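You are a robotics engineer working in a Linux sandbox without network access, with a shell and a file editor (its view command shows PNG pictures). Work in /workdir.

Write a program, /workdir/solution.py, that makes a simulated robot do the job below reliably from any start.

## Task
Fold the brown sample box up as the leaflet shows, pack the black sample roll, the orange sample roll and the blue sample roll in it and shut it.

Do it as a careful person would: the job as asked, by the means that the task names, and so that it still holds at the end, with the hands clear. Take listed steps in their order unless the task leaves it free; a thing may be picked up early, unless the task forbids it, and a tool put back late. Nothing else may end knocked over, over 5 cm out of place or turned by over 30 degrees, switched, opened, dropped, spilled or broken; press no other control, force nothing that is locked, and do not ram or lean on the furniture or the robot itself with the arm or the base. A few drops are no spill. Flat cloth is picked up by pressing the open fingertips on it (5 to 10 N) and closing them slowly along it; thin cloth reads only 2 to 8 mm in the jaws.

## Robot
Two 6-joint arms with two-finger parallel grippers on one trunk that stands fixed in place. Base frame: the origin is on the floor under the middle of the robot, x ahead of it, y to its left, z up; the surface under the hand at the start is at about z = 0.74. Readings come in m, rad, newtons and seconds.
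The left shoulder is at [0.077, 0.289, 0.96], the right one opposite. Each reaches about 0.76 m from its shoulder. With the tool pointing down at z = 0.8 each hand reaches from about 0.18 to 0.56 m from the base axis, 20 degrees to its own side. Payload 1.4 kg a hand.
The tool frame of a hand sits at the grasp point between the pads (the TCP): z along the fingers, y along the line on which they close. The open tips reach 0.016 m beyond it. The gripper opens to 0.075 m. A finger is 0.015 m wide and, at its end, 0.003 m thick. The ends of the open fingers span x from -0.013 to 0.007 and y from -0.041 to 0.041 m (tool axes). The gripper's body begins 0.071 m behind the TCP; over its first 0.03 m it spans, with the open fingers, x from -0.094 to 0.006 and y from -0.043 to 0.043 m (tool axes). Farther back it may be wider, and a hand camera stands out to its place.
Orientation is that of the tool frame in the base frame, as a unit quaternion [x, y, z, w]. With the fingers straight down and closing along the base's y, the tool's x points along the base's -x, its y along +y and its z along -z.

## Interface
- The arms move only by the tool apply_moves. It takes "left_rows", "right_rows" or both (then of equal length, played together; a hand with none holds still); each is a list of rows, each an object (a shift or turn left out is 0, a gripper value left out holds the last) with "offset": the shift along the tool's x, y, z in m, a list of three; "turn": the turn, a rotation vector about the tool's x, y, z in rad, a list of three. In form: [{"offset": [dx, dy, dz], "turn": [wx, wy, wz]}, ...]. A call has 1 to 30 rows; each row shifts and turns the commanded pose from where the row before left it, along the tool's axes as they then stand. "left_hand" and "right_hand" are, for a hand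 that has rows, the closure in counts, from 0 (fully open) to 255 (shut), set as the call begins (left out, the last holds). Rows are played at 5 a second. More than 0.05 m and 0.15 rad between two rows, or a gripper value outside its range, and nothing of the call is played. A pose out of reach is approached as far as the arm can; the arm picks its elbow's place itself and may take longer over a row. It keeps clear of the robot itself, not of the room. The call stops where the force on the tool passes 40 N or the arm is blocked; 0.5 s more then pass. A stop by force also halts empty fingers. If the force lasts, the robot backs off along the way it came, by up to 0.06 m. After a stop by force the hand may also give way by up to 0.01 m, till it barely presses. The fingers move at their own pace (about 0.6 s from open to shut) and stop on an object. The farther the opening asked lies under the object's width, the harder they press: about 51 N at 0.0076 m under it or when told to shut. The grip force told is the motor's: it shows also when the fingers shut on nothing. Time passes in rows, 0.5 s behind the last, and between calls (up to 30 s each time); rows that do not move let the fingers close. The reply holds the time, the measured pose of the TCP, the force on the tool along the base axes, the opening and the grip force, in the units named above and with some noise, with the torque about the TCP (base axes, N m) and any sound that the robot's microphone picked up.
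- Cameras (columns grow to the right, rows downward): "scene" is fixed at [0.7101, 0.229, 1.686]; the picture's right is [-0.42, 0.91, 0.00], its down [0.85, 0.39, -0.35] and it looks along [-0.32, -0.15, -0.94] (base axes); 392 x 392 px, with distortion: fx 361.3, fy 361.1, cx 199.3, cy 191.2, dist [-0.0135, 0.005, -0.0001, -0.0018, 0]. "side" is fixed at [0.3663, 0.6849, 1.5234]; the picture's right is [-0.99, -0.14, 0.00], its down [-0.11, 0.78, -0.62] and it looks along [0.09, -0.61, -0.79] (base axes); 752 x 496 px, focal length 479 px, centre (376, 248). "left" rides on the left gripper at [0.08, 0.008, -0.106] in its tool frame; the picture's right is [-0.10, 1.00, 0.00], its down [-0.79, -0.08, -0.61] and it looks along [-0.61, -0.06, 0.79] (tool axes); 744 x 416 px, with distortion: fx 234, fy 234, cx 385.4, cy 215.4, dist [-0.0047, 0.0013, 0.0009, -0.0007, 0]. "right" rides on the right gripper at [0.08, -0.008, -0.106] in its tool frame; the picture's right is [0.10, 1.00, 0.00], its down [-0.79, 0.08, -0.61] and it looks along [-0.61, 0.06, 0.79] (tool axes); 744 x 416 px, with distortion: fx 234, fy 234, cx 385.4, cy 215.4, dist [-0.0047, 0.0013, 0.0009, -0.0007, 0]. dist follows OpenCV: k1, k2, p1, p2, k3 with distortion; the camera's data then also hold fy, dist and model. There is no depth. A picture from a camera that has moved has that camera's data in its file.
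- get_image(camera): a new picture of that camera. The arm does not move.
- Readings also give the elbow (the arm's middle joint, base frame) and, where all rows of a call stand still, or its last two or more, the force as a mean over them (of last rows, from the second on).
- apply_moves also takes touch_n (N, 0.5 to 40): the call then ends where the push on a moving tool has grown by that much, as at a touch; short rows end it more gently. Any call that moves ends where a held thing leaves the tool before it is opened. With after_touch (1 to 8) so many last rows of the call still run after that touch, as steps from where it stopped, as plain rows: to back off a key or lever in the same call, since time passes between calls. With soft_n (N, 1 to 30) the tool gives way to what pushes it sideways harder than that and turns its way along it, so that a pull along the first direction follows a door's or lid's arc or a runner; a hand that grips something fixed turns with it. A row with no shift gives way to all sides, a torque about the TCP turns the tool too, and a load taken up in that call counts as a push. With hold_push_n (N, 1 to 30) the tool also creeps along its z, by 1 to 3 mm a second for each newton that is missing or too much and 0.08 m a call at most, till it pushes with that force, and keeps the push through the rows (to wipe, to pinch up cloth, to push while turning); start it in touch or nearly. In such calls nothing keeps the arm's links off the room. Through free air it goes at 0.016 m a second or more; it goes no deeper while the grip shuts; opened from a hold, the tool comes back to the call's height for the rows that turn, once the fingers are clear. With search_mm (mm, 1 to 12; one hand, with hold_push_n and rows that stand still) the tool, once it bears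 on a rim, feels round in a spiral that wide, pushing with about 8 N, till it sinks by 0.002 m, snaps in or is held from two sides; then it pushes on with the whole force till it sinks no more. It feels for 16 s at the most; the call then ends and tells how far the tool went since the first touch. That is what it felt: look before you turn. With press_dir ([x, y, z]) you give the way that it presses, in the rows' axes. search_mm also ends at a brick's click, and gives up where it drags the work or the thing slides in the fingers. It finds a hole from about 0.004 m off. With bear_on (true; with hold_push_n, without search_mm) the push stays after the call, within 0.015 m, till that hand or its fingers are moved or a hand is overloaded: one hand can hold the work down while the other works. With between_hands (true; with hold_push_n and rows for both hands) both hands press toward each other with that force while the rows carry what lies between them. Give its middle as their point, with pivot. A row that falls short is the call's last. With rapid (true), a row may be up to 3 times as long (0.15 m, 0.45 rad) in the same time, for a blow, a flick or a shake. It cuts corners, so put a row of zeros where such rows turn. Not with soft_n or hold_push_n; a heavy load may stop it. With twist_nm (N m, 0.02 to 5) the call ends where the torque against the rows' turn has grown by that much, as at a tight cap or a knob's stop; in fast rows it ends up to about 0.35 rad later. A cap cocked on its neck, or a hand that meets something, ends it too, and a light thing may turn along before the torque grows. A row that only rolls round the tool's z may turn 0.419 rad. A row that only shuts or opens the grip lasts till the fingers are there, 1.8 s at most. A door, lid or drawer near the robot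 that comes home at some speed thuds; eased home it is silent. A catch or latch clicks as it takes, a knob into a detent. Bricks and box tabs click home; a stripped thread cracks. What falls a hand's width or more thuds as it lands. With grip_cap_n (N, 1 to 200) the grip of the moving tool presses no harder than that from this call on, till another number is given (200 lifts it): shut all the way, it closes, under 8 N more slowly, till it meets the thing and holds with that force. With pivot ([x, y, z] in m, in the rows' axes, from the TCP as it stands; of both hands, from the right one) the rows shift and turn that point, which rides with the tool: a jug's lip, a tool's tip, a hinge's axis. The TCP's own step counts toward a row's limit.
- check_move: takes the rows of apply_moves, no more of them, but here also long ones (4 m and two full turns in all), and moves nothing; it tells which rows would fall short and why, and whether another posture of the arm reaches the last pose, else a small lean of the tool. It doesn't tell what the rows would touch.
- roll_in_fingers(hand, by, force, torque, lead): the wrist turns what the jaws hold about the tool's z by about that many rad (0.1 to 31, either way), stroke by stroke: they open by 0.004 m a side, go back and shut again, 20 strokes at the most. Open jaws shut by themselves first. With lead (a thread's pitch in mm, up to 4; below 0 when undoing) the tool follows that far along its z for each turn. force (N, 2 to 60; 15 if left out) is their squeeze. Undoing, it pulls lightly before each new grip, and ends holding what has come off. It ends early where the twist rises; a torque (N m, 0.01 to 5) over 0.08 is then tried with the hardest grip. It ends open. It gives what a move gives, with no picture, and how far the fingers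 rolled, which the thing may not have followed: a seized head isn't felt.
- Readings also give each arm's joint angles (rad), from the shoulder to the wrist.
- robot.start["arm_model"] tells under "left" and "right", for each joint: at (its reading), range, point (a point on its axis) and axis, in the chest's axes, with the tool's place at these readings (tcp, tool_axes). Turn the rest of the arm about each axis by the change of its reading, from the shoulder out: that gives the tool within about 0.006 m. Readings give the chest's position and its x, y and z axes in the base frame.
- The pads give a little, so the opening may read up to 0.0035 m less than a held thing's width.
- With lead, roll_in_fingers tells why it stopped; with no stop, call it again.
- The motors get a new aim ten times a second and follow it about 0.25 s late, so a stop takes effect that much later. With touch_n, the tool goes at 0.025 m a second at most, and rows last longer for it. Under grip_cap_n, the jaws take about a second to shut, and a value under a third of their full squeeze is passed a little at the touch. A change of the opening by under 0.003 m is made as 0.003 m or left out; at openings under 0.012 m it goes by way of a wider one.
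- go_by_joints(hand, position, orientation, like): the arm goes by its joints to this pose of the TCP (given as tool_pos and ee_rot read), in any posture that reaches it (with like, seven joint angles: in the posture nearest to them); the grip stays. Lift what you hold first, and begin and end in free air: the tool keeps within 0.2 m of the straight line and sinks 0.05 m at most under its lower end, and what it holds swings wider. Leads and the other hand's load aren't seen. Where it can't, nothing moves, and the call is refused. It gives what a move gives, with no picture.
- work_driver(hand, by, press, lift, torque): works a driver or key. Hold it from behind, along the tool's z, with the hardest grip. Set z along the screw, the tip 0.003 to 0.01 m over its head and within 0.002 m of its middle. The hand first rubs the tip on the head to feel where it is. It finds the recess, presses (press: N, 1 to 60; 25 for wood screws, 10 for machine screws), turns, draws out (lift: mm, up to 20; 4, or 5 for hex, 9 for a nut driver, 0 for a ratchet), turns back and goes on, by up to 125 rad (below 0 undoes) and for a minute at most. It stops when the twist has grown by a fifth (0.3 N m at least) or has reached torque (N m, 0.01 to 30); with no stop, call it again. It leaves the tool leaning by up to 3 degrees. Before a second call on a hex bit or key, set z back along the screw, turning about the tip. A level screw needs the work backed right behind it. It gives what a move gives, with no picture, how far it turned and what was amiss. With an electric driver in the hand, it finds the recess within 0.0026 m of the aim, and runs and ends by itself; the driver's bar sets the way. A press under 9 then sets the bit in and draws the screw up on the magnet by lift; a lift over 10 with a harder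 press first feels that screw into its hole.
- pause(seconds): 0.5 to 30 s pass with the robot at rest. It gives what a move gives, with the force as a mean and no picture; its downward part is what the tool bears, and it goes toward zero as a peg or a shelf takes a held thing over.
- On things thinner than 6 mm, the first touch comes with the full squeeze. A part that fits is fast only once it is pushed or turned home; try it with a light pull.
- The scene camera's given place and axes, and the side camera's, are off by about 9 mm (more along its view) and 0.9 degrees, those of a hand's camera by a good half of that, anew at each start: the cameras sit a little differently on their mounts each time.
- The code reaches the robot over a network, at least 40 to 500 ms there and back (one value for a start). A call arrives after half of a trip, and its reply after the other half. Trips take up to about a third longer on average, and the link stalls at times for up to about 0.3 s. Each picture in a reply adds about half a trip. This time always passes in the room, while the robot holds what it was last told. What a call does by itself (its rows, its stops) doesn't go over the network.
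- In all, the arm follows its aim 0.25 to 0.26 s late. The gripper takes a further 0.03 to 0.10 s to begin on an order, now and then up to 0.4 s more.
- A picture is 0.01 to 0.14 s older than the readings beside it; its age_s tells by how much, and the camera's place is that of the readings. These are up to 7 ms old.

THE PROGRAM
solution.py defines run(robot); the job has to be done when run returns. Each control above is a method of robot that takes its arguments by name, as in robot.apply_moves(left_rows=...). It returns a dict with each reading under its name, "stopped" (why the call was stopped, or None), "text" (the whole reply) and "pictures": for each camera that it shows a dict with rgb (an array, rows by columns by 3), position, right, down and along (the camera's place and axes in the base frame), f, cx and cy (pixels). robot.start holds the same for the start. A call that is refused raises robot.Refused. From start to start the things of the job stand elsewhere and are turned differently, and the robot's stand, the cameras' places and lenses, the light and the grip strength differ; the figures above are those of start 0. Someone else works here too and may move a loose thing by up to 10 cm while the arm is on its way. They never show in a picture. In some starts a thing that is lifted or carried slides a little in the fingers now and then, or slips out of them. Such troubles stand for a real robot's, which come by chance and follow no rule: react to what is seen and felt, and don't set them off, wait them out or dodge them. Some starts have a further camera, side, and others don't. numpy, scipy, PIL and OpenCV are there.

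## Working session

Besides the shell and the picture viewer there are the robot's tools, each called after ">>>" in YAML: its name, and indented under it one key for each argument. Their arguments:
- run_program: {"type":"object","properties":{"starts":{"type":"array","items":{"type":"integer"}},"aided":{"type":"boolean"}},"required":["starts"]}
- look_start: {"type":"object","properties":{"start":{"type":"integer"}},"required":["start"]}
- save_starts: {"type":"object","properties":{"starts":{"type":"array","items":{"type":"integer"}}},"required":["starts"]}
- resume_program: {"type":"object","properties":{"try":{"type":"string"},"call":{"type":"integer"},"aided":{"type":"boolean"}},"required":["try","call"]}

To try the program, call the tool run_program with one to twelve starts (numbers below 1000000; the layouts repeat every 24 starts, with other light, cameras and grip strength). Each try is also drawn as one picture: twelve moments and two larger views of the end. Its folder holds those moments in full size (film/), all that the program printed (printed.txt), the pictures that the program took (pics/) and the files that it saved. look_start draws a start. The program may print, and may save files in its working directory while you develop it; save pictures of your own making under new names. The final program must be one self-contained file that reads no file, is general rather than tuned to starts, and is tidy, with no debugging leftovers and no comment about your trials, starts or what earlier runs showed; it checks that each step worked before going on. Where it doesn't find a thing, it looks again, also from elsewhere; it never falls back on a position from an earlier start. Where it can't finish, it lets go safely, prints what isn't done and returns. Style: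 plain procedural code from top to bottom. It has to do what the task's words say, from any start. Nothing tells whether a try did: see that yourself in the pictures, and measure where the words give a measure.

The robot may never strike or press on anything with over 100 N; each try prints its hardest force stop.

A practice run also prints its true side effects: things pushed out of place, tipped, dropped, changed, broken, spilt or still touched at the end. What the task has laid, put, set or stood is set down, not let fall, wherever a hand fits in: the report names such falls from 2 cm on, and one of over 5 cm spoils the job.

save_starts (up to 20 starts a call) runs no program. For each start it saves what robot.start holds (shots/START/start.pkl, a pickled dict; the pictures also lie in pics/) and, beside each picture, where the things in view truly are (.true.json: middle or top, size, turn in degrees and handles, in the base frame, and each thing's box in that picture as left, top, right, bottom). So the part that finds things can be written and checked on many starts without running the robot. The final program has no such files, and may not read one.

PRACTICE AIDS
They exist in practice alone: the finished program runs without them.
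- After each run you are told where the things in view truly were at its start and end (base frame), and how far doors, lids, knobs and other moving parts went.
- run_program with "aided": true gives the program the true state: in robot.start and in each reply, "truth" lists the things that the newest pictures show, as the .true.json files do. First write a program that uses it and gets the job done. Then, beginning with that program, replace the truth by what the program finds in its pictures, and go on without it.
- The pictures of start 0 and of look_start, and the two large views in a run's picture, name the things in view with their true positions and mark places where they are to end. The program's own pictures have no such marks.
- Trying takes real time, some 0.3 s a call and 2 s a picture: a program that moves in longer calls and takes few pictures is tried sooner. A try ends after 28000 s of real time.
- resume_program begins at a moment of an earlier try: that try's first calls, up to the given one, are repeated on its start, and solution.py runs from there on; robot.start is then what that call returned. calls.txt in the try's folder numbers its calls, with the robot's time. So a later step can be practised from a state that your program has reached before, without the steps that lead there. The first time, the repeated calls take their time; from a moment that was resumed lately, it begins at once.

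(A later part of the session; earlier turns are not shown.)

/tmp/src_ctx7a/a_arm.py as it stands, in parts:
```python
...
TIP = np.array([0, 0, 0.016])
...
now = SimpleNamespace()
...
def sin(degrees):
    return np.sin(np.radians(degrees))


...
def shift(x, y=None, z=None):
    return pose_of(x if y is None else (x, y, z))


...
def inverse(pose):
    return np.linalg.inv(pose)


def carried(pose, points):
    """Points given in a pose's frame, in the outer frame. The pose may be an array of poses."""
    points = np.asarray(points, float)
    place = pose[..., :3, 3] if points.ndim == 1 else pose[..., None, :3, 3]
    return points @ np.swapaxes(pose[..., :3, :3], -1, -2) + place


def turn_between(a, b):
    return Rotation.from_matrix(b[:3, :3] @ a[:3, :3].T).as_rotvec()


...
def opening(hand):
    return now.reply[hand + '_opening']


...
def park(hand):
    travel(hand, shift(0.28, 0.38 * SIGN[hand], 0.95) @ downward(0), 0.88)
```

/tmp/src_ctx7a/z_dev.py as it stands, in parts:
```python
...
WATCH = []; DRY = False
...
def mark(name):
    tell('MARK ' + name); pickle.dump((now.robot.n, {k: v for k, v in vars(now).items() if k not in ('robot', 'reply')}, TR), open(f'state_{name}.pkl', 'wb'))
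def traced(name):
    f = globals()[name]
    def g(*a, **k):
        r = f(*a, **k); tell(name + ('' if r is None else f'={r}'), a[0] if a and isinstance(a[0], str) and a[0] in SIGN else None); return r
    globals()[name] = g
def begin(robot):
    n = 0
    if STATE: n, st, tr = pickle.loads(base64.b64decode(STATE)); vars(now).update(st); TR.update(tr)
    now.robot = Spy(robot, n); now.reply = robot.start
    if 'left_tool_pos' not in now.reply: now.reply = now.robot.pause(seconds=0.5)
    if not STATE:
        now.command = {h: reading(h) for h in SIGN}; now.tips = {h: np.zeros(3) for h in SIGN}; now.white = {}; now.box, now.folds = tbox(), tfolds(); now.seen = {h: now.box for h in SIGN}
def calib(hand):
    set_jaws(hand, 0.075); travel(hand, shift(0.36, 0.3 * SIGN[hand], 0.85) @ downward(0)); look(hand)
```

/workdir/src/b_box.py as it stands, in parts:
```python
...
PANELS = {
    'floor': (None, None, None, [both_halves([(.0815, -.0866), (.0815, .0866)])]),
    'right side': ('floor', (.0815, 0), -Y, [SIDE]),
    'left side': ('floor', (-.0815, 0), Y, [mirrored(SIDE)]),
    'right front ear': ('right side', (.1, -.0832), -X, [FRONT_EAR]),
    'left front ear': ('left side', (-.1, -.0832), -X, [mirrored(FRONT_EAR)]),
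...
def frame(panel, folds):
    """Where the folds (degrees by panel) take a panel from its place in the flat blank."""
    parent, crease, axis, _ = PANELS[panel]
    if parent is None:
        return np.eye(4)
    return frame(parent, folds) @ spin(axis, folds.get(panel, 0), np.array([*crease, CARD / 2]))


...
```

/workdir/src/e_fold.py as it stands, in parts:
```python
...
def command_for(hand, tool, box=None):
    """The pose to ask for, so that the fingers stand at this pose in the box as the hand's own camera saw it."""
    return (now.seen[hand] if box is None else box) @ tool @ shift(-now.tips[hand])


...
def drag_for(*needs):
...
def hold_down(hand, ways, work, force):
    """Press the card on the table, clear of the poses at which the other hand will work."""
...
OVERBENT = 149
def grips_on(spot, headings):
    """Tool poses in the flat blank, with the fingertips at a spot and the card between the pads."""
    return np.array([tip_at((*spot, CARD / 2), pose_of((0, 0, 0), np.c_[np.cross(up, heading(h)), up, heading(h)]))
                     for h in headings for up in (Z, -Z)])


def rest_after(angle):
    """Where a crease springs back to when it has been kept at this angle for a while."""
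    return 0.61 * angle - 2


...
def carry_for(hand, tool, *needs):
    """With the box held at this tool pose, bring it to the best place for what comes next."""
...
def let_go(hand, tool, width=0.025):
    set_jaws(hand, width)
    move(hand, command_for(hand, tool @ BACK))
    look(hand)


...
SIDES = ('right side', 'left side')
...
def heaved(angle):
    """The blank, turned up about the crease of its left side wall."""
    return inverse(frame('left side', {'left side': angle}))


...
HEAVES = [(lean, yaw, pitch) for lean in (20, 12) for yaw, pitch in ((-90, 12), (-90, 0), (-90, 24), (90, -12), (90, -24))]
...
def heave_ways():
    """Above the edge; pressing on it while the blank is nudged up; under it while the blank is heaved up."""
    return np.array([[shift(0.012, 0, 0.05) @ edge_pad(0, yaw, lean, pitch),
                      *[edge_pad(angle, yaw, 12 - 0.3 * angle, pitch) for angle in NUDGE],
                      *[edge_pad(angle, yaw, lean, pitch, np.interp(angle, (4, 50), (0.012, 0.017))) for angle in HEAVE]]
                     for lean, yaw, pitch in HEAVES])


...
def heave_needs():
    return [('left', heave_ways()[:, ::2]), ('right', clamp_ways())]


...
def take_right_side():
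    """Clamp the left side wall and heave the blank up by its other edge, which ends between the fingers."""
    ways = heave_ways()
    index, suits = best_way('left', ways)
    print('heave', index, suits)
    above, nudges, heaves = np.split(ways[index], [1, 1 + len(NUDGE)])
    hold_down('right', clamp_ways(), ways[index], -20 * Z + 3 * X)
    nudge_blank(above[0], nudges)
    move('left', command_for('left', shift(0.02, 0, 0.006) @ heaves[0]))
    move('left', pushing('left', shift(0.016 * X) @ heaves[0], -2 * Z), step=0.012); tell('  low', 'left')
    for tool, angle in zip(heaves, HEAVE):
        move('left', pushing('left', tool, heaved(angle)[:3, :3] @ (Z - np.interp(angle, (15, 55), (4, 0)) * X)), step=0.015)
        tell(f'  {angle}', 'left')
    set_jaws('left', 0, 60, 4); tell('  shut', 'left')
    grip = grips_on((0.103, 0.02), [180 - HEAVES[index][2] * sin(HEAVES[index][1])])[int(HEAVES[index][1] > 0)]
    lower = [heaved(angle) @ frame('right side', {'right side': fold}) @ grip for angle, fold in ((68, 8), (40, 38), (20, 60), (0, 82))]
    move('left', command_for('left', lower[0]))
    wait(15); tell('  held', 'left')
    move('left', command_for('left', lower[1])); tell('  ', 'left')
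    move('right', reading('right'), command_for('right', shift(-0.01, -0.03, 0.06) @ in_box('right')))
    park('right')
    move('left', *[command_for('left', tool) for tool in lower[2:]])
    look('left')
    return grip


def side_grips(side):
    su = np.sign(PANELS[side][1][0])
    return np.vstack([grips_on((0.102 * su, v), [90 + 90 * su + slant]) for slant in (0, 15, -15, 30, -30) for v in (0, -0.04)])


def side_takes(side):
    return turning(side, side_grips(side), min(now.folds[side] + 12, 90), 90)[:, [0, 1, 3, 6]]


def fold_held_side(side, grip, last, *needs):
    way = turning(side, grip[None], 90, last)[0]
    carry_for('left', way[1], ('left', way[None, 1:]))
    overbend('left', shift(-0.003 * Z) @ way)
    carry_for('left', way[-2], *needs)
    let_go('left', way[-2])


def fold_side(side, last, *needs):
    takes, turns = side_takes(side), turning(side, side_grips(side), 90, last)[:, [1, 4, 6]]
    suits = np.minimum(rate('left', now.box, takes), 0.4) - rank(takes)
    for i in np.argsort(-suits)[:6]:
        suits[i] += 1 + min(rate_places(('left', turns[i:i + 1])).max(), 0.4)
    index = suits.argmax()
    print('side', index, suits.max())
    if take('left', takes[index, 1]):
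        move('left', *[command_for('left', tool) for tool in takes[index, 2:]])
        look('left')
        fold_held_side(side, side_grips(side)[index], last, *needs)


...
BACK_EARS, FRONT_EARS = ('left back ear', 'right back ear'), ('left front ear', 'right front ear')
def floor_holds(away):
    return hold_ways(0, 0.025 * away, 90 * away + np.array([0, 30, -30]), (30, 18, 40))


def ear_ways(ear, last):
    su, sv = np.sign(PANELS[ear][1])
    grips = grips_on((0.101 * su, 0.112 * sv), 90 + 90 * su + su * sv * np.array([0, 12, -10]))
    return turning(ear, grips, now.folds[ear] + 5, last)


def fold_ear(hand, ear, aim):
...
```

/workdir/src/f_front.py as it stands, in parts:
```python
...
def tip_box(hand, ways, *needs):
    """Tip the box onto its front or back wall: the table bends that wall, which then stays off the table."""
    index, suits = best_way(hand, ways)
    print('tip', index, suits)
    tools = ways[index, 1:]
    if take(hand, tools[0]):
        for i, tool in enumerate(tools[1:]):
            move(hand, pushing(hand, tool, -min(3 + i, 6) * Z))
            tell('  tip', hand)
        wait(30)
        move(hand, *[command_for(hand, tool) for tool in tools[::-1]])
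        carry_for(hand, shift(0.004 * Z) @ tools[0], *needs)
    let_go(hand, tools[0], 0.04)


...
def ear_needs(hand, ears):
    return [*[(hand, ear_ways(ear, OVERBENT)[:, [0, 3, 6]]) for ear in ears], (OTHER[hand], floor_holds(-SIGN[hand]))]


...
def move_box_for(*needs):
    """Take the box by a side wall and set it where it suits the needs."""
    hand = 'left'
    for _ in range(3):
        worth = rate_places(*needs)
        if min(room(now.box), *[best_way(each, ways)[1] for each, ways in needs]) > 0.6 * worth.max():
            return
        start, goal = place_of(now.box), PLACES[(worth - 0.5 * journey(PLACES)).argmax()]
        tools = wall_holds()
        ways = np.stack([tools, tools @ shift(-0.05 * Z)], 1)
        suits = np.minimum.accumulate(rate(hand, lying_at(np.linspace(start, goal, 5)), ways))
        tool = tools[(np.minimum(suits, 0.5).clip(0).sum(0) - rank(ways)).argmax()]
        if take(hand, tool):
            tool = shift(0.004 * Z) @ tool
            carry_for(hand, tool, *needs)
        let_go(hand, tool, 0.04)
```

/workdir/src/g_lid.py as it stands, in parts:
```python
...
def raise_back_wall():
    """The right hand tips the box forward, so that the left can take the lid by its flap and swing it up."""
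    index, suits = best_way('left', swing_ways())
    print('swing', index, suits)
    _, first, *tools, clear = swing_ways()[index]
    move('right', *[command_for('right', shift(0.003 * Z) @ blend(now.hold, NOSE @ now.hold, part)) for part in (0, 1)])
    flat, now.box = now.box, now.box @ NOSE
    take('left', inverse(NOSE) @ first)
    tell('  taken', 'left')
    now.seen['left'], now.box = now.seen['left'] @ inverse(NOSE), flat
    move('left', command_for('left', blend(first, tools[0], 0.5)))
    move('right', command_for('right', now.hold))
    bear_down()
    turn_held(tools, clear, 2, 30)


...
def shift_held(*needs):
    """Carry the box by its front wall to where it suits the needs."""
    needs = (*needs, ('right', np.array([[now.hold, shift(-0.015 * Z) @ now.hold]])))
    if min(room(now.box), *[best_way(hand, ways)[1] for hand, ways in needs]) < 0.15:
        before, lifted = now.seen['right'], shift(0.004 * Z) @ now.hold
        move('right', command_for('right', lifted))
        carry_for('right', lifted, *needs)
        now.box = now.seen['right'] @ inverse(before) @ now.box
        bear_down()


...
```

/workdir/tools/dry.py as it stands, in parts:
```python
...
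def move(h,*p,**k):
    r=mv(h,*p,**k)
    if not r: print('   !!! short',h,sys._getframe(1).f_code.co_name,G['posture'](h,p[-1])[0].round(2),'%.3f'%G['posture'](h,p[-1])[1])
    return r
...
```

```bash
cd /workdir; cat exp/see.py exp/h5.py exp/h2.py tools/dry.py tools/t.py
```

```text
# ---------------------------------------------------------------- model of the box
CARD=0.003
def mirrored(pts): return [(-u,v) for u,v in pts[::-1]]
def across(pts): return pts+mirrored(pts)
SIDE=[(.0815,-.0832),(.1198,-.0832),(.1198,.0832),(.0815,.0832)]
FEAR=[(.085,-.0832),(.085,-.1325),(.1085,-.1325),(.118,-.114),(.118,-.0832)]
BEAR=[(.118,.0832),(.118,.109),(.1085,.1285),(.085,.1285),(.085,.0832)]
WING=[(.077,.1295),(.085,.132),(.093,.138),(.1015,.1505),(.107,.164),(.107,.2697),(.077,.280)]
TAB=[(.029,-.169),(.029,-.172),(.061,-.172),(.061,-.169)]
# name: parent, point on the hinge, hinge axis, convex pieces
PANELS={'floor':(None,None,None,[across([(.0815,-.0866),(.0815,.0866)])]),
 'RS':('floor',(.0815,0),(0,-1),[SIDE]),'LS':('floor',(-.0815,0),(0,1),[mirrored(SIDE)]),
 'RFE':('RS',(0,-.0832),(-1,0),[FEAR]),'LFE':('LS',(0,-.0832),(-1,0),[mirrored(FEAR)]),
 'RBE':('RS',(0,.0832),(1,0),[BEAR]),'LBE':('LS',(0,.0832),(1,0),[mirrored(BEAR)]),
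 'FW':('floor',(0,-.0866),(-1,0),[across([(.083,-.1247),(.083,-.0866)])]),
 'WT':('FW',(0,-.1247),(-1,0),[across([(.080,-.1315),(.080,-.1247)])]),
 'IW':('WT',(0,-.1315),(-1,0),[across([(.076,-.169),(.079,-.1315)]),TAB,mirrored(TAB)]),
 'BW':('floor',(0,.0866),(1,0),[across([(.0815,.0866),(.0815,.1244)])]),
 'LID':('BW',(0,.1244),(1,0),[across([(.077,.1244),(.077,.2875)])]),
 'FL':('LID',(0,.2875),(1,0),[across([(.072,.2875),(.061,.3175)])]),
 'RW':('LID',(.077,0),(0,-1),[WING]),'LW':('LID',(-.077,0),(0,1),[mirrored(WING)])}
def frames(A):
    F={}
    for k,(par,pt,ax,_) in PANELS.items():
        if par is None: F[k]=(np.zeros(3),np.eye(3)); continue
        c=np.array([*pt,CARD/2]); R=(Rx(rad(A.get(k,0))*ax[0]) if ax[0] else Ry(rad(A.get(k,0))*ax[1])); p0,R0=F[par]
        F[k]=(p0+R0@(c-R@c),R0@R)
    return F
def at(A,k,p): o,R=frames(A)[k]; return o+np.asarray(p)@R.T
def rim_points():
    out={}
    for k,(_,_,_,pieces) in PANELS.items():
        P=[];D=[]
        for poly in pieces:
            poly=np.array(poly)
            for a,b in zip(poly,np.roll(poly,-1,0)):
                L=np.linalg.norm(b-a); n=int(L/0.005)
                for t in (np.arange(n)+.5)/max(n,1):
                    for z in (0,CARD): P.append([*(a+t*(b-a)),z]); D.append([*((b-a)/L),0])
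        out[k]=(np.array(P),np.array(D))
    return out
RIM=rim_points()
def project(cam,X):
    d=np.asarray(X)-cam['position']; z=np.maximum(d@cam['along'],0.01); x=d@cam['right']/z; y=d@cam['down']/z
    k=cam.get('dist',np.zeros(5)); r2=np.minimum(x*x+y*y,4); f=1+k[0]*r2+k[1]*r2*r2
    return np.stack([cam['f']*(x*f+2*k[2]*x*y+k[3]*(r2+2*x*x))+cam['cx'],cam.get('fy',cam['f'])*(y*f+k[2]*(r2+2*y*y)+2*k[3]*x*y)+cam['cy']],-1)
def ray(cam,px):
    K=np.array([[cam['f'],0,cam['cx']],[0,cam.get('fy',cam['f']),cam['cy']],[0,0,1.]])
    n=cv2.undistortPoints(np.array(px,float).reshape(-1,1,2),K,np.array(cam.get('dist',np.zeros(5)),float)).reshape(-1,2)
    return n[:,:1]*cam['right']+n[:,1:]*cam['down']+cam['along']
def fill(mask,cam,X,val=1,k=1):
    X=np.asarray(X); z=(X-cam['position'])@cam['along']-0.015
    if z.max()<=0: return
    if z.min()<0: X=np.array([a for a,s in zip(X,z) if s>0]+[a+(b-a)*s/(s-t) for a,s in zip(X,z) if s>0 for b,t in zip(X,z) if t<=0])
    q=(project(cam,X)+.5)*k-.5
    cv2.fillConvexPoly(mask,cv2.convexHull(np.clip(q*16,-3e5,3e5).astype(np.int32)),val,shift=4)
def silhouette(cam,box,A,k=1,names=PANELS):
    h,w=cam['rgb'].shape[:2]; m=np.zeros((h*k,w*k),np.uint8); F=frames(A)
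    for n in names:
        o,R=F[n]
        for poly in PANELS[n][3]: fill(m,cam,box[0]+(o+np.array([(u,v,z) for u,v in poly for z in (0,CARD)])@R.T)@box[1].T,1,k)
    return m
def sample(im,q): return cv2.remap(im,q[...,0].astype(np.float32),q[...,1].astype(np.float32),cv2.INTER_LINEAR,borderMode=cv2.BORDER_CONSTANT)
def colours(cam,white=(1,1,1)):
    im=cv2.GaussianBlur(cam['rgb'].astype(np.float32),(0,0),0.8)/np.float32(white)+2
    a=np.log(im[...,0]/im[...,1]); b=np.log(im[...,1]/im[...,2]); v=im.mean(2)
    card=np.clip((a-.03)/.08,0,1)*np.clip((b-.08)/.08,0,1)*np.clip((v-35)/15,0,1)*np.clip((.45-a)/.1,0,1)
    green=np.clip((-a-.05)/.08,0,1)*np.clip((b+.05)/.08,0,1)
    return card,green,im[...,0]-im[...,1]
def moved(box,A,free,x):
    return (box[0]+x[:3],Rot.from_rotvec(x[3:6]).as_matrix()@box[1]),{**A,**{k:A.get(k,0)+np.degrees(t) for k,t in zip(free,x[6:])}}
def fit(views,box,A,free={},sd=(.02,.02,.02,.08,.08,.1),reach=(40,25,14,8,5,4,3),dbg=None):
    "views: (camera, card, green, redness, hidden); free: hinge -> doubt in degrees"
    x=np.zeros(6+len(free)); prior=np.diag(1/np.r_[sd,rad(list(free.values()))])
    def points(x,sel):
        b,a=moved(box,A,free,x); F=frames(a)
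        return b[0]+np.vstack([F[k][0]+RIM[k][0]@F[k][1].T for k in PANELS])[sel]@b[1].T
    for L in reach:
        b,a=moved(box,A,free,x); F=frames(a); X=points(x,slice(None)); D=np.vstack([RIM[k][1]@F[k][1].T for k in PANELS])@b[1].T
        obs=[]; tried=0
        for cam,card,green,red,hidden in views:
            m=silhouette(cam,b,a,2).astype(np.float32); q=project(cam,X); t=project(cam,X+D*.001)-q; ln=np.linalg.norm(t,axis=1); n=t[:,::-1]*[1,-1]/(ln[:,None]+1e-9)
            s=sample(m,2*(q[:,None]+np.array([-2.5,-.9,.9,2.5])[:,None]*n[:,None])+.5)
            fwd=(s[:,0]>.9)&(s[:,1]>.9)&(s[:,2:].sum(1)<.3); bwd=(s[:,3]>.9)&(s[:,2]>.9)&(s[:,:2].sum(1)<.3); n[bwd]*=-1
            h,w=card.shape
            ok=(fwd|bwd)&((X-cam['position'])@cam['along']>.03)&(q>3).all(1)&(q<[w-4,h-4]).all(1)&(ln>.08)&(sample(hidden,q[:,None])[:,0]<.5)
            i=np.flatnonzero(ok); tried+=len(i)
            if not len(i): continue
            o=np.arange(-L-4,L+5); line=q[i,None]+o[:,None]*n[i,None]; free_=1-sample(hidden,line)
            c=sample(card,line)*free_; g=sample(green,line)*free_; r=sample(red,line)
            sc=(c[:,:-8]+c[:,1:-7]+c[:,2:-6])*(g[:,6:-2]+g[:,7:-1]+g[:,8:])/9; grad=r[:,3:-5]-r[:,5:-3]
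            val=np.where(sc>.3,grad*(1-.4*np.abs(o[4:-4])/L),0); j=val.argmax(1); k=np.arange(len(i)); good=val[k,j]>0
            gr=np.maximum(r[:,:-2]-r[:,2:],0)[k[:,None],j[:,None]+np.arange(1,6)]**2+1e-9
            d=o[j+4]+(gr*np.arange(-2,3)).sum(1)/gr.sum(1)
            i,d=i[good],d[good]; obs.append((cam,i,n[i],q[i]+d[:,None]*n[i],np.minimum(1,np.sqrt(ln[i]*5/4))))
        found=sum(len(o[1]) for o in obs)
        if found<12: return None
        def res(x):
            X=points(x,slice(None)); return np.concatenate([((project(cam,X[i])-e)*n).sum(1) for cam,i,n,e,_ in obs])
        w0=np.concatenate([o[4] for o in obs]); r=res(x); J=np.array([(res(x+d*1e-5)-r)/1e-5 for d in np.eye(len(x))]).T; dx=np.zeros(len(x))
        for c in (L,L/2,L/4,L/4):
            w=w0/np.sqrt(1+((r+J@dx)/c)**2)/(L/2)
            H=np.vstack([J*w[:,None],prior]); dx=np.linalg.lstsq(H,-np.r_[r*w,prior@x],rcond=None)[0]
        x=x+dx; r=r+J@dx
    b,a=moved(box,A,free,x)
    if dbg is not None: dbg+=obs
    return {'box':b,'A':a,'found':int((np.abs(r)<1.5).sum()),'tried':tried,'rms':float(np.sqrt(np.mean(np.minimum(r*r,4)))),'sd':np.sqrt(np.diag(np.linalg.inv(H.T@H)))}
# ---------------------------------------------------------------- the gripper in its own camera
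FINGER=[(.006,0,.016),(-.005,0,.016),(.006,.0025,.016),(-.005,.0025,.016),(.007,.008,-.014),(.008,.026,-.056),(.008,0,-.056),(-.052,0,-.032),(-.052,.012,-.032),(-.052,.026,-.056),(-.052,0,-.056)]
BODY=[(x,y,z) for x in (-.094,.008) for y in (-.045,.045) for z in (-.067,-.16)]
def gripper_mask(cam,pose,w,grow=3):
    m=np.zeros(cam['rgb'].shape[:2],np.uint8); p,R=pose
    for s in (1,-1): fill(m,cam,p+np.array([(x,s*(y+w/2),z) for x,y,z in FINGER])@R.T)
    fill(m,cam,p+np.array(BODY)@R.T)
    return cv2.dilate(m,np.ones((2*grow+1,)*2,np.uint8)) if grow else m
MOUNT={h:(np.array([.08,.008*s,-.106]),Rot.from_matrix(np.array([[-.1*s,1,0],[-.79,-.08*s,-.61],[-.609,-.06*s,.791]]).T).as_matrix()) for h,s in (('left',1),('right',-1))}
def toolof(h,cam):
    R=Rot.from_matrix(np.array([cam['right'],cam['down'],cam['along']]).T@MOUNT[h][1].T).as_matrix()
    return cam['position']-R@MOUNT[h][0],R
def find_tips(cam,pose,w):
    "shift of the fingers (tool axes) against where the camera's given place puts them, and the camera's white"
    p,R=pose; im=cam['rgb'].astype(np.float32)
    core=cv2.erode(gripper_mask(cam,pose,w,0),np.ones((25,25),np.uint8))>0; grey=np.median(im[core],0); white=grey/grey.mean()
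    im=cv2.GaussianBlur(im/white,(0,0),0.6); light=im.mean(2)+(im.max(2)-im.min(2)); logl=np.log(light+5)
    edge=[((.006,.00255+.181*t,.016-t),(0,.181,-1),(0,1,0)) for t in np.arange(.002,.026,.0015)]+[((x,0,.0159),(1,0,0),(0,-1,0)) for x in np.arange(-.0035,.0045,.001)]
    edge+=[((-.0045-t,0,.016-t),(1,0,1),(0,-1,0)) for t in np.arange(.002,.014,.0015)]+[((.006,y,.016),(0,1,0),(1,0,1)) for y in (.001,.0013,.0016)]
    X,D,O=[np.vstack([np.array([e[k] for e in edge])*[1,s,1]+(k==0)*np.array([0,s*w/2,0]) for s in (1,-1)]) for k in range(3)]
    to_px=lambda X:project(cam,p+X@R.T)
    q=to_px(X); n=(to_px(X+D*1e-3)-q)[:,::-1]*[1,-1]; n/=np.linalg.norm(n,axis=1)[:,None]; n*=np.sign(((to_px(X+O*1e-3)-q)*n).sum(1))[:,None]
    grid=np.stack(np.meshgrid(*[np.arange(-.015,.0151,.0012)]*3),-1).reshape(-1,1,3); q=to_px(X[::2]+grid)
    d=grid[np.clip(sample(logl,q+2*n[::2])-sample(logl,q-2*n[::2]),-.5,.5).mean(1).argmax(),0]
    for L in (4,2.5,2):
        q=to_px(X+d); o=np.arange(-L-1,L+1.01,.25); g=sample(light,q[:,None]+o[:,None]*n[:,None]); g=np.maximum(g[:,8:]-g[:,:-8],0)
        g=np.maximum(g-.6*g.max(1)[:,None],0)+1e-9; r=(g*o[4:-4]).sum(1)/g.sum(1)
        J=np.array([((to_px(X+d+e*1e-4)-q)*n).sum(1)/1e-4 for e in np.eye(3)]).T; step=np.zeros(3)
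        for _ in range(4): wt=1/np.sqrt(1+((r-J@step)/.4)**2); step=np.linalg.lstsq(J*wt[:,None],r*wt,rcond=None)[0]
        d=d+step
    return d,white,float(np.percentile(np.abs(r-J@step),80))
def run(robot):
    begin(robot); WATCH[:]='BW LID FL'.split()
    stop, above = stop_ways()[best_way('right', stop_ways())[0]]
    tools,_=lid_push(60,180,*LID_PUSHES[0])
    tell('go','left'); tell('go','right')
    settle('right', command_for('right', shift(0, -0.002, 0.036) @ stop)); look('right')
    settle('right', command_for('right', shift(0, -0.002, 0.036) @ stop)); tell('ready','right')
    base=now.command['right']; inward=now.box[:3,1]
    for push in range(0,16,2):
        move('right', loaded('right', shift(0.012*inward) @ base, push*inward), step=0.008); tell(f'  tuck {push}', 'right'); tell('  ','left')
        if now.folds['lid']>81 or tfolds()['lid']>81: break
    move('right', base)
    mark('tucked')
    for push in (5, 10, 16, 24):
        move('left', pushing('left', tools[-1], -push * Z), step=0.012); tell(f'  press {push}', 'left')
    look('right'); mark('pressed')
    wait(20)
    for tool in tools[:-14:-3]:
        move('left', command_for('left', shift(0.004 * Z) @ tool), step=0.012); tell('  ease', 'left')
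    wait(10); look('right'); tell('end')
for n in ('drag_to','hold_down','break_crease','sweep_side','sweep_ear','hold_front','raise_back_wall','fold_in_air','shift_held','shut_lid'): traced(n)
def tray(robot):
    park('right'); calib('left'); calib('right'); park('right'); WATCH[:]='LS RS BW'.split()
    drag_for(*[n for s in SIDES for n in heave_needs(s,'left')+[('left',side_sweep_ways(s)),('right',side_holds(s))]]); park('left'); mark('placed')
    for s in SIDES: break_crease(s,'left')
    mark('broken')
    if min(now.folds[s] for s in SIDES)<6: return
    for s in SIDES: sweep_side(s,156)
    mark('sides'); WATCH[:]='LS RS LBE RBE'.split()
    if min(now.folds[s] for s in SIDES)<60: return
    hold_down('right',floor_holds(-1),np.vstack([ear_sweep_ways(s)[0] for s in BACK_EARS]),-22*Z)
    for e in BACK_EARS: sweep_ear('left',e)
    mark('be')
def lid(robot):
    WATCH[:]='LBE RBE BW LID FL LW RW'.split()
    park('right'); park('left')
    hold_down('right',floor_holds(-1),np.vstack([ear_sweep_ways(s)[0] for s in BACK_EARS]),-22*Z)
    for e in BACK_EARS: sweep_ear('left',e)
    park('left'); withdraw('right'); mark('be'); WATCH[:]='BW LID FL LW RW'.split()
    hold_front(swing_ways()[0]); shift_held(('left',swing_ways()))
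    raise_back_wall(); mark('bw')
    if lid_tilt()<40: return
    for w,sec in zip(WINGS,(30,90)):
        shift_held(('left',wing_ways(w,lid_tilt()))); fold_in_air(wing_ways(w,lid_tilt()),sec); mark(w[0]+'w')
    shift_held(('left',flap_ways(lid_tilt()))); fold_in_air(flap_ways(lid_tilt()),60); mark('flap')
def run(robot):
    begin(robot); (lid if STATE else tray)(robot)
# dry.py START [k=v ...]: run solution.py on a kinematic fake robot (truth static; state from the embedded mark if any)
import sys,pickle,os,numpy as np,time
os.chdir('/tmp'); G={}; exec(open('/workdir/solution.py').read(),G); now=G['now']; R=G['Rotation']
st=pickle.load(open(f'/workdir/shots/{sys.argv[1]}/start.pkl','rb'))
import json,glob
P=json.load(open('/workdir/tools/poses.json')); P=P[sys.argv[1]] if isinstance(P,dict) else P[int(sys.argv[1])]
if sys.argv[1]=='16' and len(sys.argv)>2 and sys.argv[2]=='r': G['STATE']=G['STATES'] if 'STATES' in G else G['STATE']
else: G['STATE']=''
class Fake:
    def __init__(s):
        s.T={h:G['pose_of'](st[h+'_tool_pos'],R.from_quat(st[h+'_ee_rot']).as_matrix()) for h in G['SIGN']}; s.w={h:.075 for h in s.T}; s.t=0
        if G['STATE']: s.T=dict(pickle.loads(G['base64'].b64decode(G['STATE']))[1]['command'])
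        s.start=s.rep()
    def rep(s):
        r={'stopped':None,'text':'','t':s.t}
        for h,T in s.T.items(): r.update({h+'_tool_pos':T[:3,3].copy(),h+'_ee_rot':R.from_matrix(T[:3,:3]).as_quat(),h+'_opening':max(s.w[h],.002),h+'_contact_force':np.zeros(3),h+'_moment':np.zeros(3)})
        return r
    def apply_moves(s,**k):
        for h in s.T:
            if h+'_hand' in k: s.w[h]=.075*(1-k[h+'_hand']/255)
            for row in k.get(h+'_rows',[]):
                s.T[h]=s.T[h]@G['pose_of'](row['offset'],R.from_rotvec(row['turn']).as_matrix()); s.t+=.2
                o=G['OTHER'][h]; g=G['gap_between'](G['posture'](h,s.T[h])[2],G['arm_balls'](o,s.T[o]))
                if g<0: print('   !!! arms',h,round(g,3))
        s.t+=.8; return s.rep()
    def pause(s,seconds): s.t+=seconds; return s.rep()
    def get_image(s,camera): s.t+=.5; return {'text':'','stopped':None}
if not G['STATE']: G['TR']['']={'centre':P[:2],'yaw':np.degrees(P[2]),'tilt':0}
def look(h): now.seen[h]=now.box; now.folds=G['tfolds'](); G['TR']['']={'centre':now.box[:2,3],'yaw':G['yaw_of'](now.box),'tilt':0}
G['look']=look; tell=G['tell']; G['tell']=lambda tag='',h=None: None if tag.startswith(' ') else tell(tag+' t%d'%now.reply['t'],h)
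mv=G['move']
def move(h,*p,**k):
    r=mv(h,*p,**k)
    if not r: print('   !!! short',h,sys._getframe(1).f_code.co_name,G['posture'](h,p[-1])[0].round(2),'%.3f'%G['posture'](h,p[-1])[1])
    return r
G['move']=move
def after(name,fn):
    f=G[name]
    def g(*a,**k): r=f(*a,**k); G['TR'].update({p:{'now':v} for p,v in fn(*a).items()}); now.folds=G['tfolds'](); return r
    G[name]=g
for n,fn in {'break_crease':lambda s,*a:{s:16},'sweep_side':lambda s,*a:{s:88},'sweep_ear':lambda h,e:{e:90},'raise_back_wall':lambda:{'back wall':55}}.items():
    if n in G: after(n,fn)
G['DRY']=True; G['run'](Fake())
exec(open('/workdir/tools/N.py').read())
import time
now.folds={k:0 for k in PANELS}; now.folds.update({'left side':82,'right side':82,'left front ear':80,'right front ear':80,'left back ear':80,'right back ear':80}); now.box=lying(.4,.1,0)
room=lambda b:np.ones(b.shape[:-2])
def show(name,*needs):
    t=time.time(); w=rate_places(*needs).reshape(PLACE_GRID.shape[:3]); print(name,'%.1fs'%(time.time()-t),'x:',*PLACE_GRID[2::2,0,0,0].round(3))
    for j in range(0,w.shape[1],2):
        if w[:,j].max()>.1: print('  y%.2f'%PLACE_GRID[0,j,0,1],*['%.1f/%3d'%(w[i,j].max(),PLACE_GRID[i,j,w[i,j].argmax(),2]) if w[i,j].max()>.1 else '   .   ' for i in range(2,w.shape[0],2)])
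def why(hand,box,way):
    for T in box@way:
        a,sp,b=posture(hand,T); hull=carried(T,HULL); w=carried(T,WRIST)
        print(a.round(2),'spare%.3f'%sp,'hullz%.3f wz%.3f hx%.3f wx%.3f'%(hull[:,2].min()-TABLE,w[2]-TABLE,hull[:,0].min(),w[0]),'e%.2f'%ease(hand,T))
def span(name,*needs,lim=.25):
    w=rate_places(*needs).reshape(PLACE_GRID.shape[:3]); print(name,'n=%d'%(w>lim).sum(),'  x:',*PLACE_GRID[2::2,0,0,0].round(3))
    Yw=PLACE_GRID[0,0,:,2]
    def cell(r):
        i=np.flatnonzero(r>lim)
        if not len(i): return '   .    '
        g=max(np.split(i,np.flatnonzero(np.diff(i)>1)+1),key=len); return '%3d:%-3d '%(Yw[g[0]],Yw[g[-1]])
    for j in range(0,w.shape[1],2):
        if w[2::2,j].max()>lim: print('  y%.2f'%PLACE_GRID[0,j,0,1],''.join(cell(w[i,j]) for i in range(2,w.shape[0],2)))
```

View /workdir/start0/pics/000_scene.png

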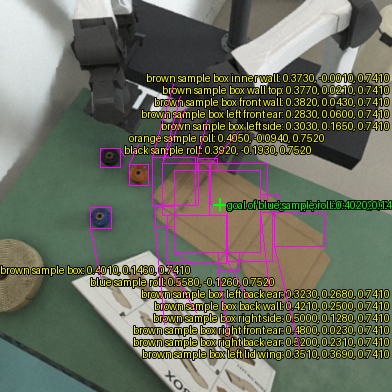

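View /workdir/start0/pics/000_left.png

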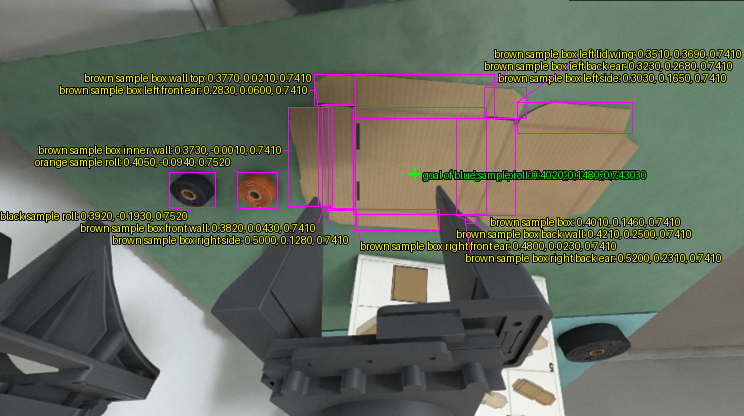

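```bash
cd /workdir; cat tools/N.py; cat > /tmp/chk.py <<'E'
exec(open('/workdir/tools/t.py').read())
now.folds={k:0 for k in PANELS}
W=heave_ways()
for i,H in enumerate(HEAVES):
    last=W[i,-1]
    best=[]
    for sgn in (1,-1):
      for k in (0,1):
        grip=grips_on((0.103,0.02),[180+sgn*H[2]*sin(H[1])])[k]
        T=heaved(68)@frame('right side',{'right side':8})@grip
        best.append((round(float(np.degrees(np.linalg.norm(turn_between(last,T))))),sgn,k,((carried(T,TIP)-carried(last,TIP))*1000).round().tolist()))
    print(H,sorted(best)[:2])
E
python3 /tmp/chk.py
```

```text
import sys,glob,pickle,json
sys.path.insert(0,'/workdir/tools')
exec(''.join(open(f).read() for f in sorted(glob.glob('/workdir/src/[a-y]_*.py'))))
np.set_printoptions(precision=3,suppress=True,linewidth=200)
SH={'left side':'LS','right side':'RS','left front ear':'LFE','right front ear':'RFE','left back ear':'LBE','right back ear':'RBE','front wall':'FW','wall top':'WT','inner wall':'IW','back wall':'BW','lid':'LID','lid flap':'FL','left lid wing':'LW','right lid wing':'RW'}
def rundir(n,s=''): return sorted(glob.glob(f'/workdir/runs/{n:03d}_*{s}'))[0]
def readlog(d):
    out=[]
    with open(d+'/log.pkl','rb') as f:
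        while True:
            try: out.append(pickle.load(f))
            except EOFError: return out
def ypr(T):
    M=T[:3,:3]*[-1,1,-1]; return np.degrees([np.arctan2(-M[0,1],M[1,1]),-np.arctan2(-M[2,0],M[2,2]),np.arcsin(M[2,1])])
def tbox(TR): return lying(*TR['']['centre'][:2],TR['']['yaw'])
def tfolds(TR): return {k:TR[k]['now'] if k in TR else 0 for k in SH}
def tile(I,c,name='a'):
    while len(I)%c: I.append(0*I[0])
    cv2.imwrite(f'/workdir/v/{name}.png',np.vstack([np.hstack(I[i:i+c]) for i in range(0,len(I),c)]))
(20, -90, 12) [(6, -1, 1, [-1.0, 4.0, 1.0]), (25, 1, 1, [-1.0, 4.0, 1.0])]
(20, -90, 0) [(6, -1, 1, [-1.0, 0.0, 2.0]), (6, 1, 1, [-1.0, 0.0, 2.0])]
(20, -90, 24) [(6, -1, 1, [-2.0, 7.0, 0.0]), (48, 1, 1, [-2.0, 7.0, 0.0])]
(20, 90, -12) [(6, -1, 0, [-1.0, 4.0, 1.0]), (25, 1, 0, [-1.0, 4.0, 1.0])]
(20, 90, -24) [(6, -1, 0, [-2.0, 7.0, 0.0]), (48, 1, 0, [-2.0, 7.0, 0.0])]
(12, -90, 12) [(2, -1, 1, [-3.0, 4.0, 4.0]), (24, 1, 1, [-3.0, 4.0, 4.0])]
(12, -90, 0) [(2, -1, 1, [-3.0, 0.0, 5.0]), (2, 1, 1, [-3.0, 0.0, 5.0])]
(12, -90, 24) [(2, -1, 1, [-3.0, 7.0, 3.0]), (48, 1, 1, [-3.0, 7.0, 3.0])]
(12, 90, -12) [(2, -1, 0, [-3.0, 4.0, 4.0]), (24, 1, 0, [-3.0, 4.0, 4.0])]
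(12, 90, -24) [(2, -1, 0, [-3.0, 7.0, 3.0]), (48, 1, 0, [-3.0, 7.0, 3.0])]
```

```bash
cd /workdir; python3 - <<'E'
import re
p='src/e_fold.py'; s=open(p).read()
s=s.replace("[int(HEAVES[index][1] > 0)]","[int(HEAVES[index][1] < 0)]")
open(p,'w').write(s)
p='src/g_lid.py'; s=open(p).read()
s=s.replace("""        before, lifted = now.seen['right'], shift(0.004 * Z) @ now.hold
        move('right', command_for('right', lifted))
        carry_for('right', lifted, *needs)
        now.box = now.seen['right'] @ inverse(before) @ now.box
""","""        move('right', command_for('right', now.hold))
        carry_for('right', now.hold, *needs)
""")
open(p,'w').write(s)
p='src/f_front.py'; s=open(p).read()
s=s.replace("carry_for(hand, shift(0.004 * Z) @ tools[0], *needs)","carry_for(hand, tools[0], *needs)")
s=s.replace("""            tool = shift(0.004 * Z) @ tool
""","")
open(p,'w').write(s)
p='tools/dry.py'; s=open(p).read()
s=s.replace("""{'break_crease':lambda s,*a:{s:16},'sweep_side':lambda s,*a:{s:88},'sweep_ear':lambda h,e:{e:90},""","""{'take_right_side':lambda:{'left side':33,'right side':82},'fold_held_side':lambda s,*a:{s:88},'fold_ear':lambda h,e,a:{e:90},""")
open(p,'w').write(s)
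E
cat > exp/h6.py <<'E'
for n in ('drag_to','hold_down','take_right_side_','fold_held_side','fold_ear','take'):
    if n in globals(): traced(n)
def tray(robot):
    park('right'); calib('left'); calib('right'); park('right'); WATCH[:]='LS RS BW'.split()
    drag_for(*heave_needs()); park('left'); mark('placed')
    grip=take_right_side(); mark('heaved')
    if opening('left')<0.001: return
    fold_held_side('right side',grip,OVERBENT,('left',side_takes('left side'))); mark('rs')
    if now.folds['left side']<15: return
    fold_side('left side',OVERBENT,*ear_needs('left',BACK_EARS)); mark('sides'); WATCH[:]='LS RS LBE RBE'.split()
    if min(now.folds[s] for s in SIDES)<60: return
    hold_down('right',floor_holds(-1),np.vstack([ear_ways(e,OVERBENT)[0] for e in BACK_EARS]),-12*Z)
    for e in BACK_EARS: fold_ear('left',e,OVERBENT)
    mark('be')
def run(robot):
    begin(robot); tray(robot)
E
./mk h6; for s in 0 4 23; do echo == $s; python3 tools/dry.py $s 2>&1 | tail -40; done
```

```text
== 0
carry [0.44 0.13 5.  ] 0.5720491502812526
carry [ 0.4525  0.13   20.    ] 0.5235655357451802
53 fold_held_side t131 LS33 RS82 box 0.453 0.130 20
53 MARK rs t131 LS33 RS88 box 0.453 0.130 20
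side 2 1.7873684210526315
58 take=True t140 LS33 RS88 box 0.453 0.130 20 tip[-96,-40,16] w2.0 F[0,0,0]
carry [ 0.365  0.105 55.   ] 0.4819603296644726
carry [  0.4525   0.13   -10.    ] -0.13568426403494055
71 fold_held_side t185 LS33 RS88 box 0.453 0.130 -10
71 MARK sides t185 LS88 RS88 box 0.453 0.130 -10
hold 106 -0.31583485621071594
   !!! arms right -0.005
   !!! arms right -0.026
   !!! arms right -0.046
   !!! arms right -0.045
   !!! arms right -0.04
   !!! arms right -0.048
   !!! arms right -0.05
   !!! arms right -0.04
   !!! arms right -0.045
   !!! arms right -0.047
   !!! arms right -0.047
   !!! arms right -0.043
   !!! arms right -0.037
   !!! arms right -0.031
   !!! arms right -0.027
   !!! arms right -0.021
   !!! arms right -0.014
   !!! arms right -0.007
   !!! arms right -0.005
   !!! arms right -0.005
75 hold_down t195 LS88 RS88 box 0.453 0.130 -10 tip[-47,-96,-83] w2.0 F[0,0,0]
ear 149 1 0.576
   !!! arms left -0.005
81 take=True t211 LS88 RS88 box 0.453 0.130 -10 tip[-80,112,21] w2.0 F[0,0,0]
91 fold_ear t250 LS88 RS88 box 0.453 0.130 -10 tip[-55,84,67] w25.0 F[0,0,0]
ear 149 3 0.3094577796677002
96 take=True t259 LS88 RS88 LBE90 box 0.453 0.130 -10 tip[80,112,21] w2.0 F[0,0,0]
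106 fold_ear t297 LS88 RS88 LBE90 box 0.453 0.130 -10 tip[46,84,66] w25.0 F[0,0,0]
106 MARK be t297 LS88 RS88 LBE90 RBE90 box 0.453 0.130 -10
== 4
carry [ 0.415  0.105 10.   ] 0.5845537233441568
carry [ 0.4525  0.105  20.    ] 0.51856553574518
46 fold_held_side t119 LS33 RS82 box 0.453 0.105 20
46 MARK rs t119 LS33 RS88 box 0.453 0.105 20
side 2 1.7873684210526315
51 take=True t127 LS33 RS88 box 0.453 0.105 20 tip[-96,-40,16] w2.0 F[0,0,0]
carry [ 0.365  0.105 55.   ] 0.4837110164724759
carry [  0.4525   0.13   -10.    ] -0.13568426403494063
64 fold_held_side t172 LS33 RS88 box 0.453 0.130 -10
64 MARK sides t172 LS88 RS88 box 0.453 0.130 -10
hold 106 -0.3158348562107155
   !!! arms right -0.005
   !!! arms right -0.026
   !!! arms right -0.046
   !!! arms right -0.045
   !!! arms right -0.04
   !!! arms right -0.048
   !!! arms right -0.05
   !!! arms right -0.04
   !!! arms right -0.045
   !!! arms right -0.047
   !!! arms right -0.047
   !!! arms right -0.043
   !!! arms right -0.037
   !!! arms right -0.031
   !!! arms right -0.027
   !!! arms right -0.021
   !!! arms right -0.014
   !!! arms right -0.007
   !!! arms right -0.005
   !!! arms right -0.005
68 hold_down t183 LS88 RS88 box 0.453 0.130 -10 tip[-47,-96,-83] w2.0 F[0,0,0]
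ear 149 1 0.576
   !!! arms left -0.005
74 take=True t198 LS88 RS88 box 0.453 0.130 -10 tip[-80,112,21] w2.0 F[0,0,0]
84 fold_ear t237 LS88 RS88 box 0.453 0.130 -10 tip[-55,84,67] w25.0 F[0,0,0]
ear 149 3 0.3094577796677016
89 take=True t246 LS88 RS88 LBE90 box 0.453 0.130 -10 tip[80,112,21] w2.0 F[0,0,0]
99 fold_ear t285 LS88 RS88 LBE90 box 0.453 0.130 -10 tip[46,84,66] w25.0 F[0,0,0]
99 MARK be t285 LS88 RS88 LBE90 RBE90 box 0.453 0.130 -10
== 23
carry [ 0.39   0.105 15.   ] 0.6
carry [ 0.4525  0.105  20.    ] 0.51356553574518
53 fold_held_side t133 LS33 RS82 box 0.453 0.105 20
53 MARK rs t133 LS33 RS88 box 0.453 0.105 20
side 2 1.7873684210526315
58 take=True t141 LS33 RS88 box 0.453 0.105 20 tip[-96,-40,16] w2.0 F[0,0,0]
carry [ 0.365  0.105 55.   ] 0.483711016472476
carry [  0.4525   0.13   -10.    ] -0.1356842640349406
71 fold_held_side t186 LS33 RS88 box 0.453 0.130 -10
71 MARK sides t186 LS88 RS88 box 0.453 0.130 -10
hold 106 -0.315834856210715
   !!! arms right -0.005
   !!! arms right -0.026
   !!! arms right -0.046
   !!! arms right -0.045
   !!! arms right -0.04
   !!! arms right -0.048
   !!! arms right -0.05
   !!! arms right -0.04
   !!! arms right -0.045
   !!! arms right -0.047
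   !!! arms right -0.047
   !!! arms right -0.043
   !!! arms right -0.037
   !!! arms right -0.031
   !!! arms right -0.027
   !!! arms right -0.021
   !!! arms right -0.014
   !!! arms right -0.007
   !!! arms right -0.005
   !!! arms right -0.005
75 hold_down t197 LS88 RS88 box 0.453 0.130 -10 tip[-47,-96,-83] w2.0 F[0,0,0]
ear 149 1 0.576
   !!! arms left -0.005
81 take=True t212 LS88 RS88 box 0.453 0.130 -10 tip[-80,112,21] w2.0 F[0,0,0]
91 fold_ear t251 LS88 RS88 box 0.453 0.130 -10 tip[-55,84,67] w25.0 F[0,0,0]
ear 149 3 0.3094577796677044
96 take=True t259 LS88 RS88 LBE90 box 0.453 0.130 -10 tip[80,112,21] w2.0 F[0,0,0]
106 fold_ear t298 LS88 RS88 LBE90 box 0.453 0.130 -10 tip[46,84,66] w25.0 F[0,0,0]
106 MARK be t298 LS88 RS88 LBE90 RBE90 box 0.453 0.130 -10
```

```bash
cd /workdir; python3 - <<'E'
p='src/e_fold.py'; s=open(p).read()
s=s.replace("""def fold_held_side(side, grip, last, *needs):""","""def fold_held_side(side, grip, last, next_needs):""")
s=s.replace("""    carry_for('left', way[-2], *needs)
    let_go('left', way[-2])""","""    now.folds[side] = rest_after(last)
    carry_for('left', way[-2], *next_needs())
    let_go('left', way[-2])""")
s=s.replace("def fold_side(side, last, *needs):","def fold_side(side, last, next_needs):")
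s=s.replace("fold_held_side(side, side_grips(side)[index], last, *needs)","fold_held_side(side, side_grips(side)[index], last, next_needs)")
open(p,'w').write(s)
p='exp/h6.py'; s=open(p).read()
s=s.replace("OVERBENT,('left',side_takes('left side')))","OVERBENT,lambda:[('left',side_takes('left side'))])")
s=s.replace("OVERBENT,*ear_needs('left',BACK_EARS))","OVERBENT,lambda:ear_needs('left',BACK_EARS))")
open(p,'w').write(s)
p='tools/dry.py'; s=open(p).read()
s=s.replace("if g<0: print('   !!! arms',h,round(g,3))","if g<0 and not s.__dict__.get('said',-9)>s.t-3: print('   !!! arms',h,round(g,3)); s.said=s.t")
open(p,'w').write(s)
E
./mk h6; for s in 0 4 23; do echo == $s; python3 tools/dry.py $s 2>&1 | tail -30; done
```

```text
== 0
13 drag_to t23  box 0.390 0.155 5 tip[101,-80,16] w55.0 F[0,0,0]
14 MARK placed t26  box 0.390 0.155 5
heave 7 0.5066666666666666
hold 0 0.6
18 hold_down t38  box 0.390 0.155 5 tip[-127,-88,-59] w2.0 F[0,0,0]
41 MARK heaved t91 LS33 RS82 box 0.390 0.155 5
carry [0.44 0.13 5.  ] 0.5720491502812526
carry [ 0.465  0.13  15.   ] 0.5312304644926152
53 fold_held_side t131 LS33 RS82 box 0.465 0.130 15
53 MARK rs t131 LS33 RS88 box 0.465 0.130 15
side 2 1.7873684210526315
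58 take=True t140 LS33 RS88 box 0.465 0.130 15 tip[-96,-40,16] w2.0 F[0,0,0]
carry [ 0.365  0.105 55.   ] 0.4684221961522551
carry [0.3775 0.105  5.    ] 0.51875
71 fold_held_side t184 LS33 RS88 box 0.378 0.105 5
71 MARK sides t184 LS88 RS88 box 0.378 0.105 5
hold 106 -0.315834856210715
   !!! arms right -0.009
   !!! arms right -0.044
75 hold_down t194 LS88 RS88 box 0.378 0.105 5 tip[-50,-77,-66] w2.0 F[0,0,0]
ear 149 3 0.528
   !!! arms left -0.015
81 take=True t209 LS88 RS88 box 0.378 0.105 5 tip[-80,112,21] w2.0 F[0,0,0]
91 fold_ear t248 LS88 RS88 box 0.378 0.105 5 tip[-46,84,66] w25.0 F[0,0,0]
ear 149 1 0.576
96 take=True t257 LS88 RS88 LBE90 box 0.378 0.105 5 tip[80,112,21] w2.0 F[0,0,0]
106 fold_ear t296 LS88 RS88 LBE90 box 0.378 0.105 5 tip[55,84,67] w25.0 F[0,0,0]
106 MARK be t296 LS88 RS88 LBE90 RBE90 box 0.378 0.105 5
== 4
7 MARK placed t12  box 0.405 0.128 8
heave 7 0.44508696374963247
hold 0 0.6
11 hold_down t24  box 0.405 0.128 8 tip[-133,-82,-54] w2.0 F[0,0,0]
34 MARK heaved t79 LS33 RS82 box 0.405 0.128 8
carry [ 0.415  0.105 10.   ] 0.5845537233441568
carry [ 0.465  0.105 15.   ] 0.5262304644926152
46 fold_held_side t119 LS33 RS82 box 0.465 0.105 15
46 MARK rs t119 LS33 RS88 box 0.465 0.105 15
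side 2 1.7873684210526315
51 take=True t127 LS33 RS88 box 0.465 0.105 15 tip[-96,-40,16] w2.0 F[0,0,0]
carry [ 0.365  0.105 55.   ] 0.4699610164724759
carry [0.3775 0.105  5.    ] 0.5187499999999999
64 fold_held_side t171 LS33 RS88 box 0.378 0.105 5
64 MARK sides t171 LS88 RS88 box 0.378 0.105 5
hold 106 -0.3158348562107155
   !!! arms right -0.009
   !!! arms right -0.044
68 hold_down t182 LS88 RS88 box 0.378 0.105 5 tip[-50,-77,-66] w2.0 F[0,0,0]
ear 149 3 0.528
   !!! arms left -0.015
74 take=True t197 LS88 RS88 box 0.378 0.105 5 tip[-80,112,21] w2.0 F[0,0,0]
84 fold_ear t235 LS88 RS88 box 0.378 0.105 5 tip[-46,84,66] w25.0 F[0,0,0]
ear 149 1 0.576
89 take=True t244 LS88 RS88 LBE90 box 0.378 0.105 5 tip[80,112,21] w2.0 F[0,0,0]
99 fold_ear t283 LS88 RS88 LBE90 box 0.378 0.105 5 tip[55,84,67] w25.0 F[0,0,0]
99 MARK be t283 LS88 RS88 LBE90 RBE90 box 0.378 0.105 5
== 23
13 drag_to t23  box 0.390 0.105 15 tip[101,80,24] w55.0 F[0,0,0]
14 MARK placed t26  box 0.390 0.105 15
heave 5 0.5132945573799754
hold 0 0.6
18 hold_down t38  box 0.390 0.105 15 tip[-139,-73,-46] w2.0 F[0,0,0]
41 MARK heaved t93 LS33 RS82 box 0.390 0.105 15
carry [ 0.39   0.105 15.   ] 0.6
carry [ 0.465  0.105 15.   ] 0.5212304644926151
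53 fold_held_side t134 LS33 RS82 box 0.465 0.105 15
53 MARK rs t134 LS33 RS88 box 0.465 0.105 15
side 2 1.7873684210526315
58 take=True t141 LS33 RS88 box 0.465 0.105 15 tip[-96,-40,16] w2.0 F[0,0,0]
carry [ 0.365  0.105 55.   ] 0.46996101647247596
carry [0.3775 0.105  5.    ] 0.5187499999999999
71 fold_held_side t186 LS33 RS88 box 0.378 0.105 5
71 MARK sides t186 LS88 RS88 box 0.378 0.105 5
hold 106 -0.3158348562107169
   !!! arms right -0.009
   !!! arms right -0.044
75 hold_down t196 LS88 RS88 box 0.378 0.105 5 tip[-50,-77,-66] w2.0 F[0,0,0]
ear 149 3 0.528
   !!! arms left -0.015
81 take=True t211 LS88 RS88 box 0.378 0.105 5 tip[-80,112,21] w2.0 F[0,0,0]
91 fold_ear t250 LS88 RS88 box 0.378 0.105 5 tip[-46,84,66] w25.0 F[0,0,0]
ear 149 1 0.576
96 take=True t258 LS88 RS88 LBE90 box 0.378 0.105 5 tip[80,112,21] w2.0 F[0,0,0]
106 fold_ear t297 LS88 RS88 LBE90 box 0.378 0.105 5 tip[55,84,67] w25.0 F[0,0,0]
106 MARK be t297 LS88 RS88 LBE90 RBE90 box 0.378 0.105 5
```

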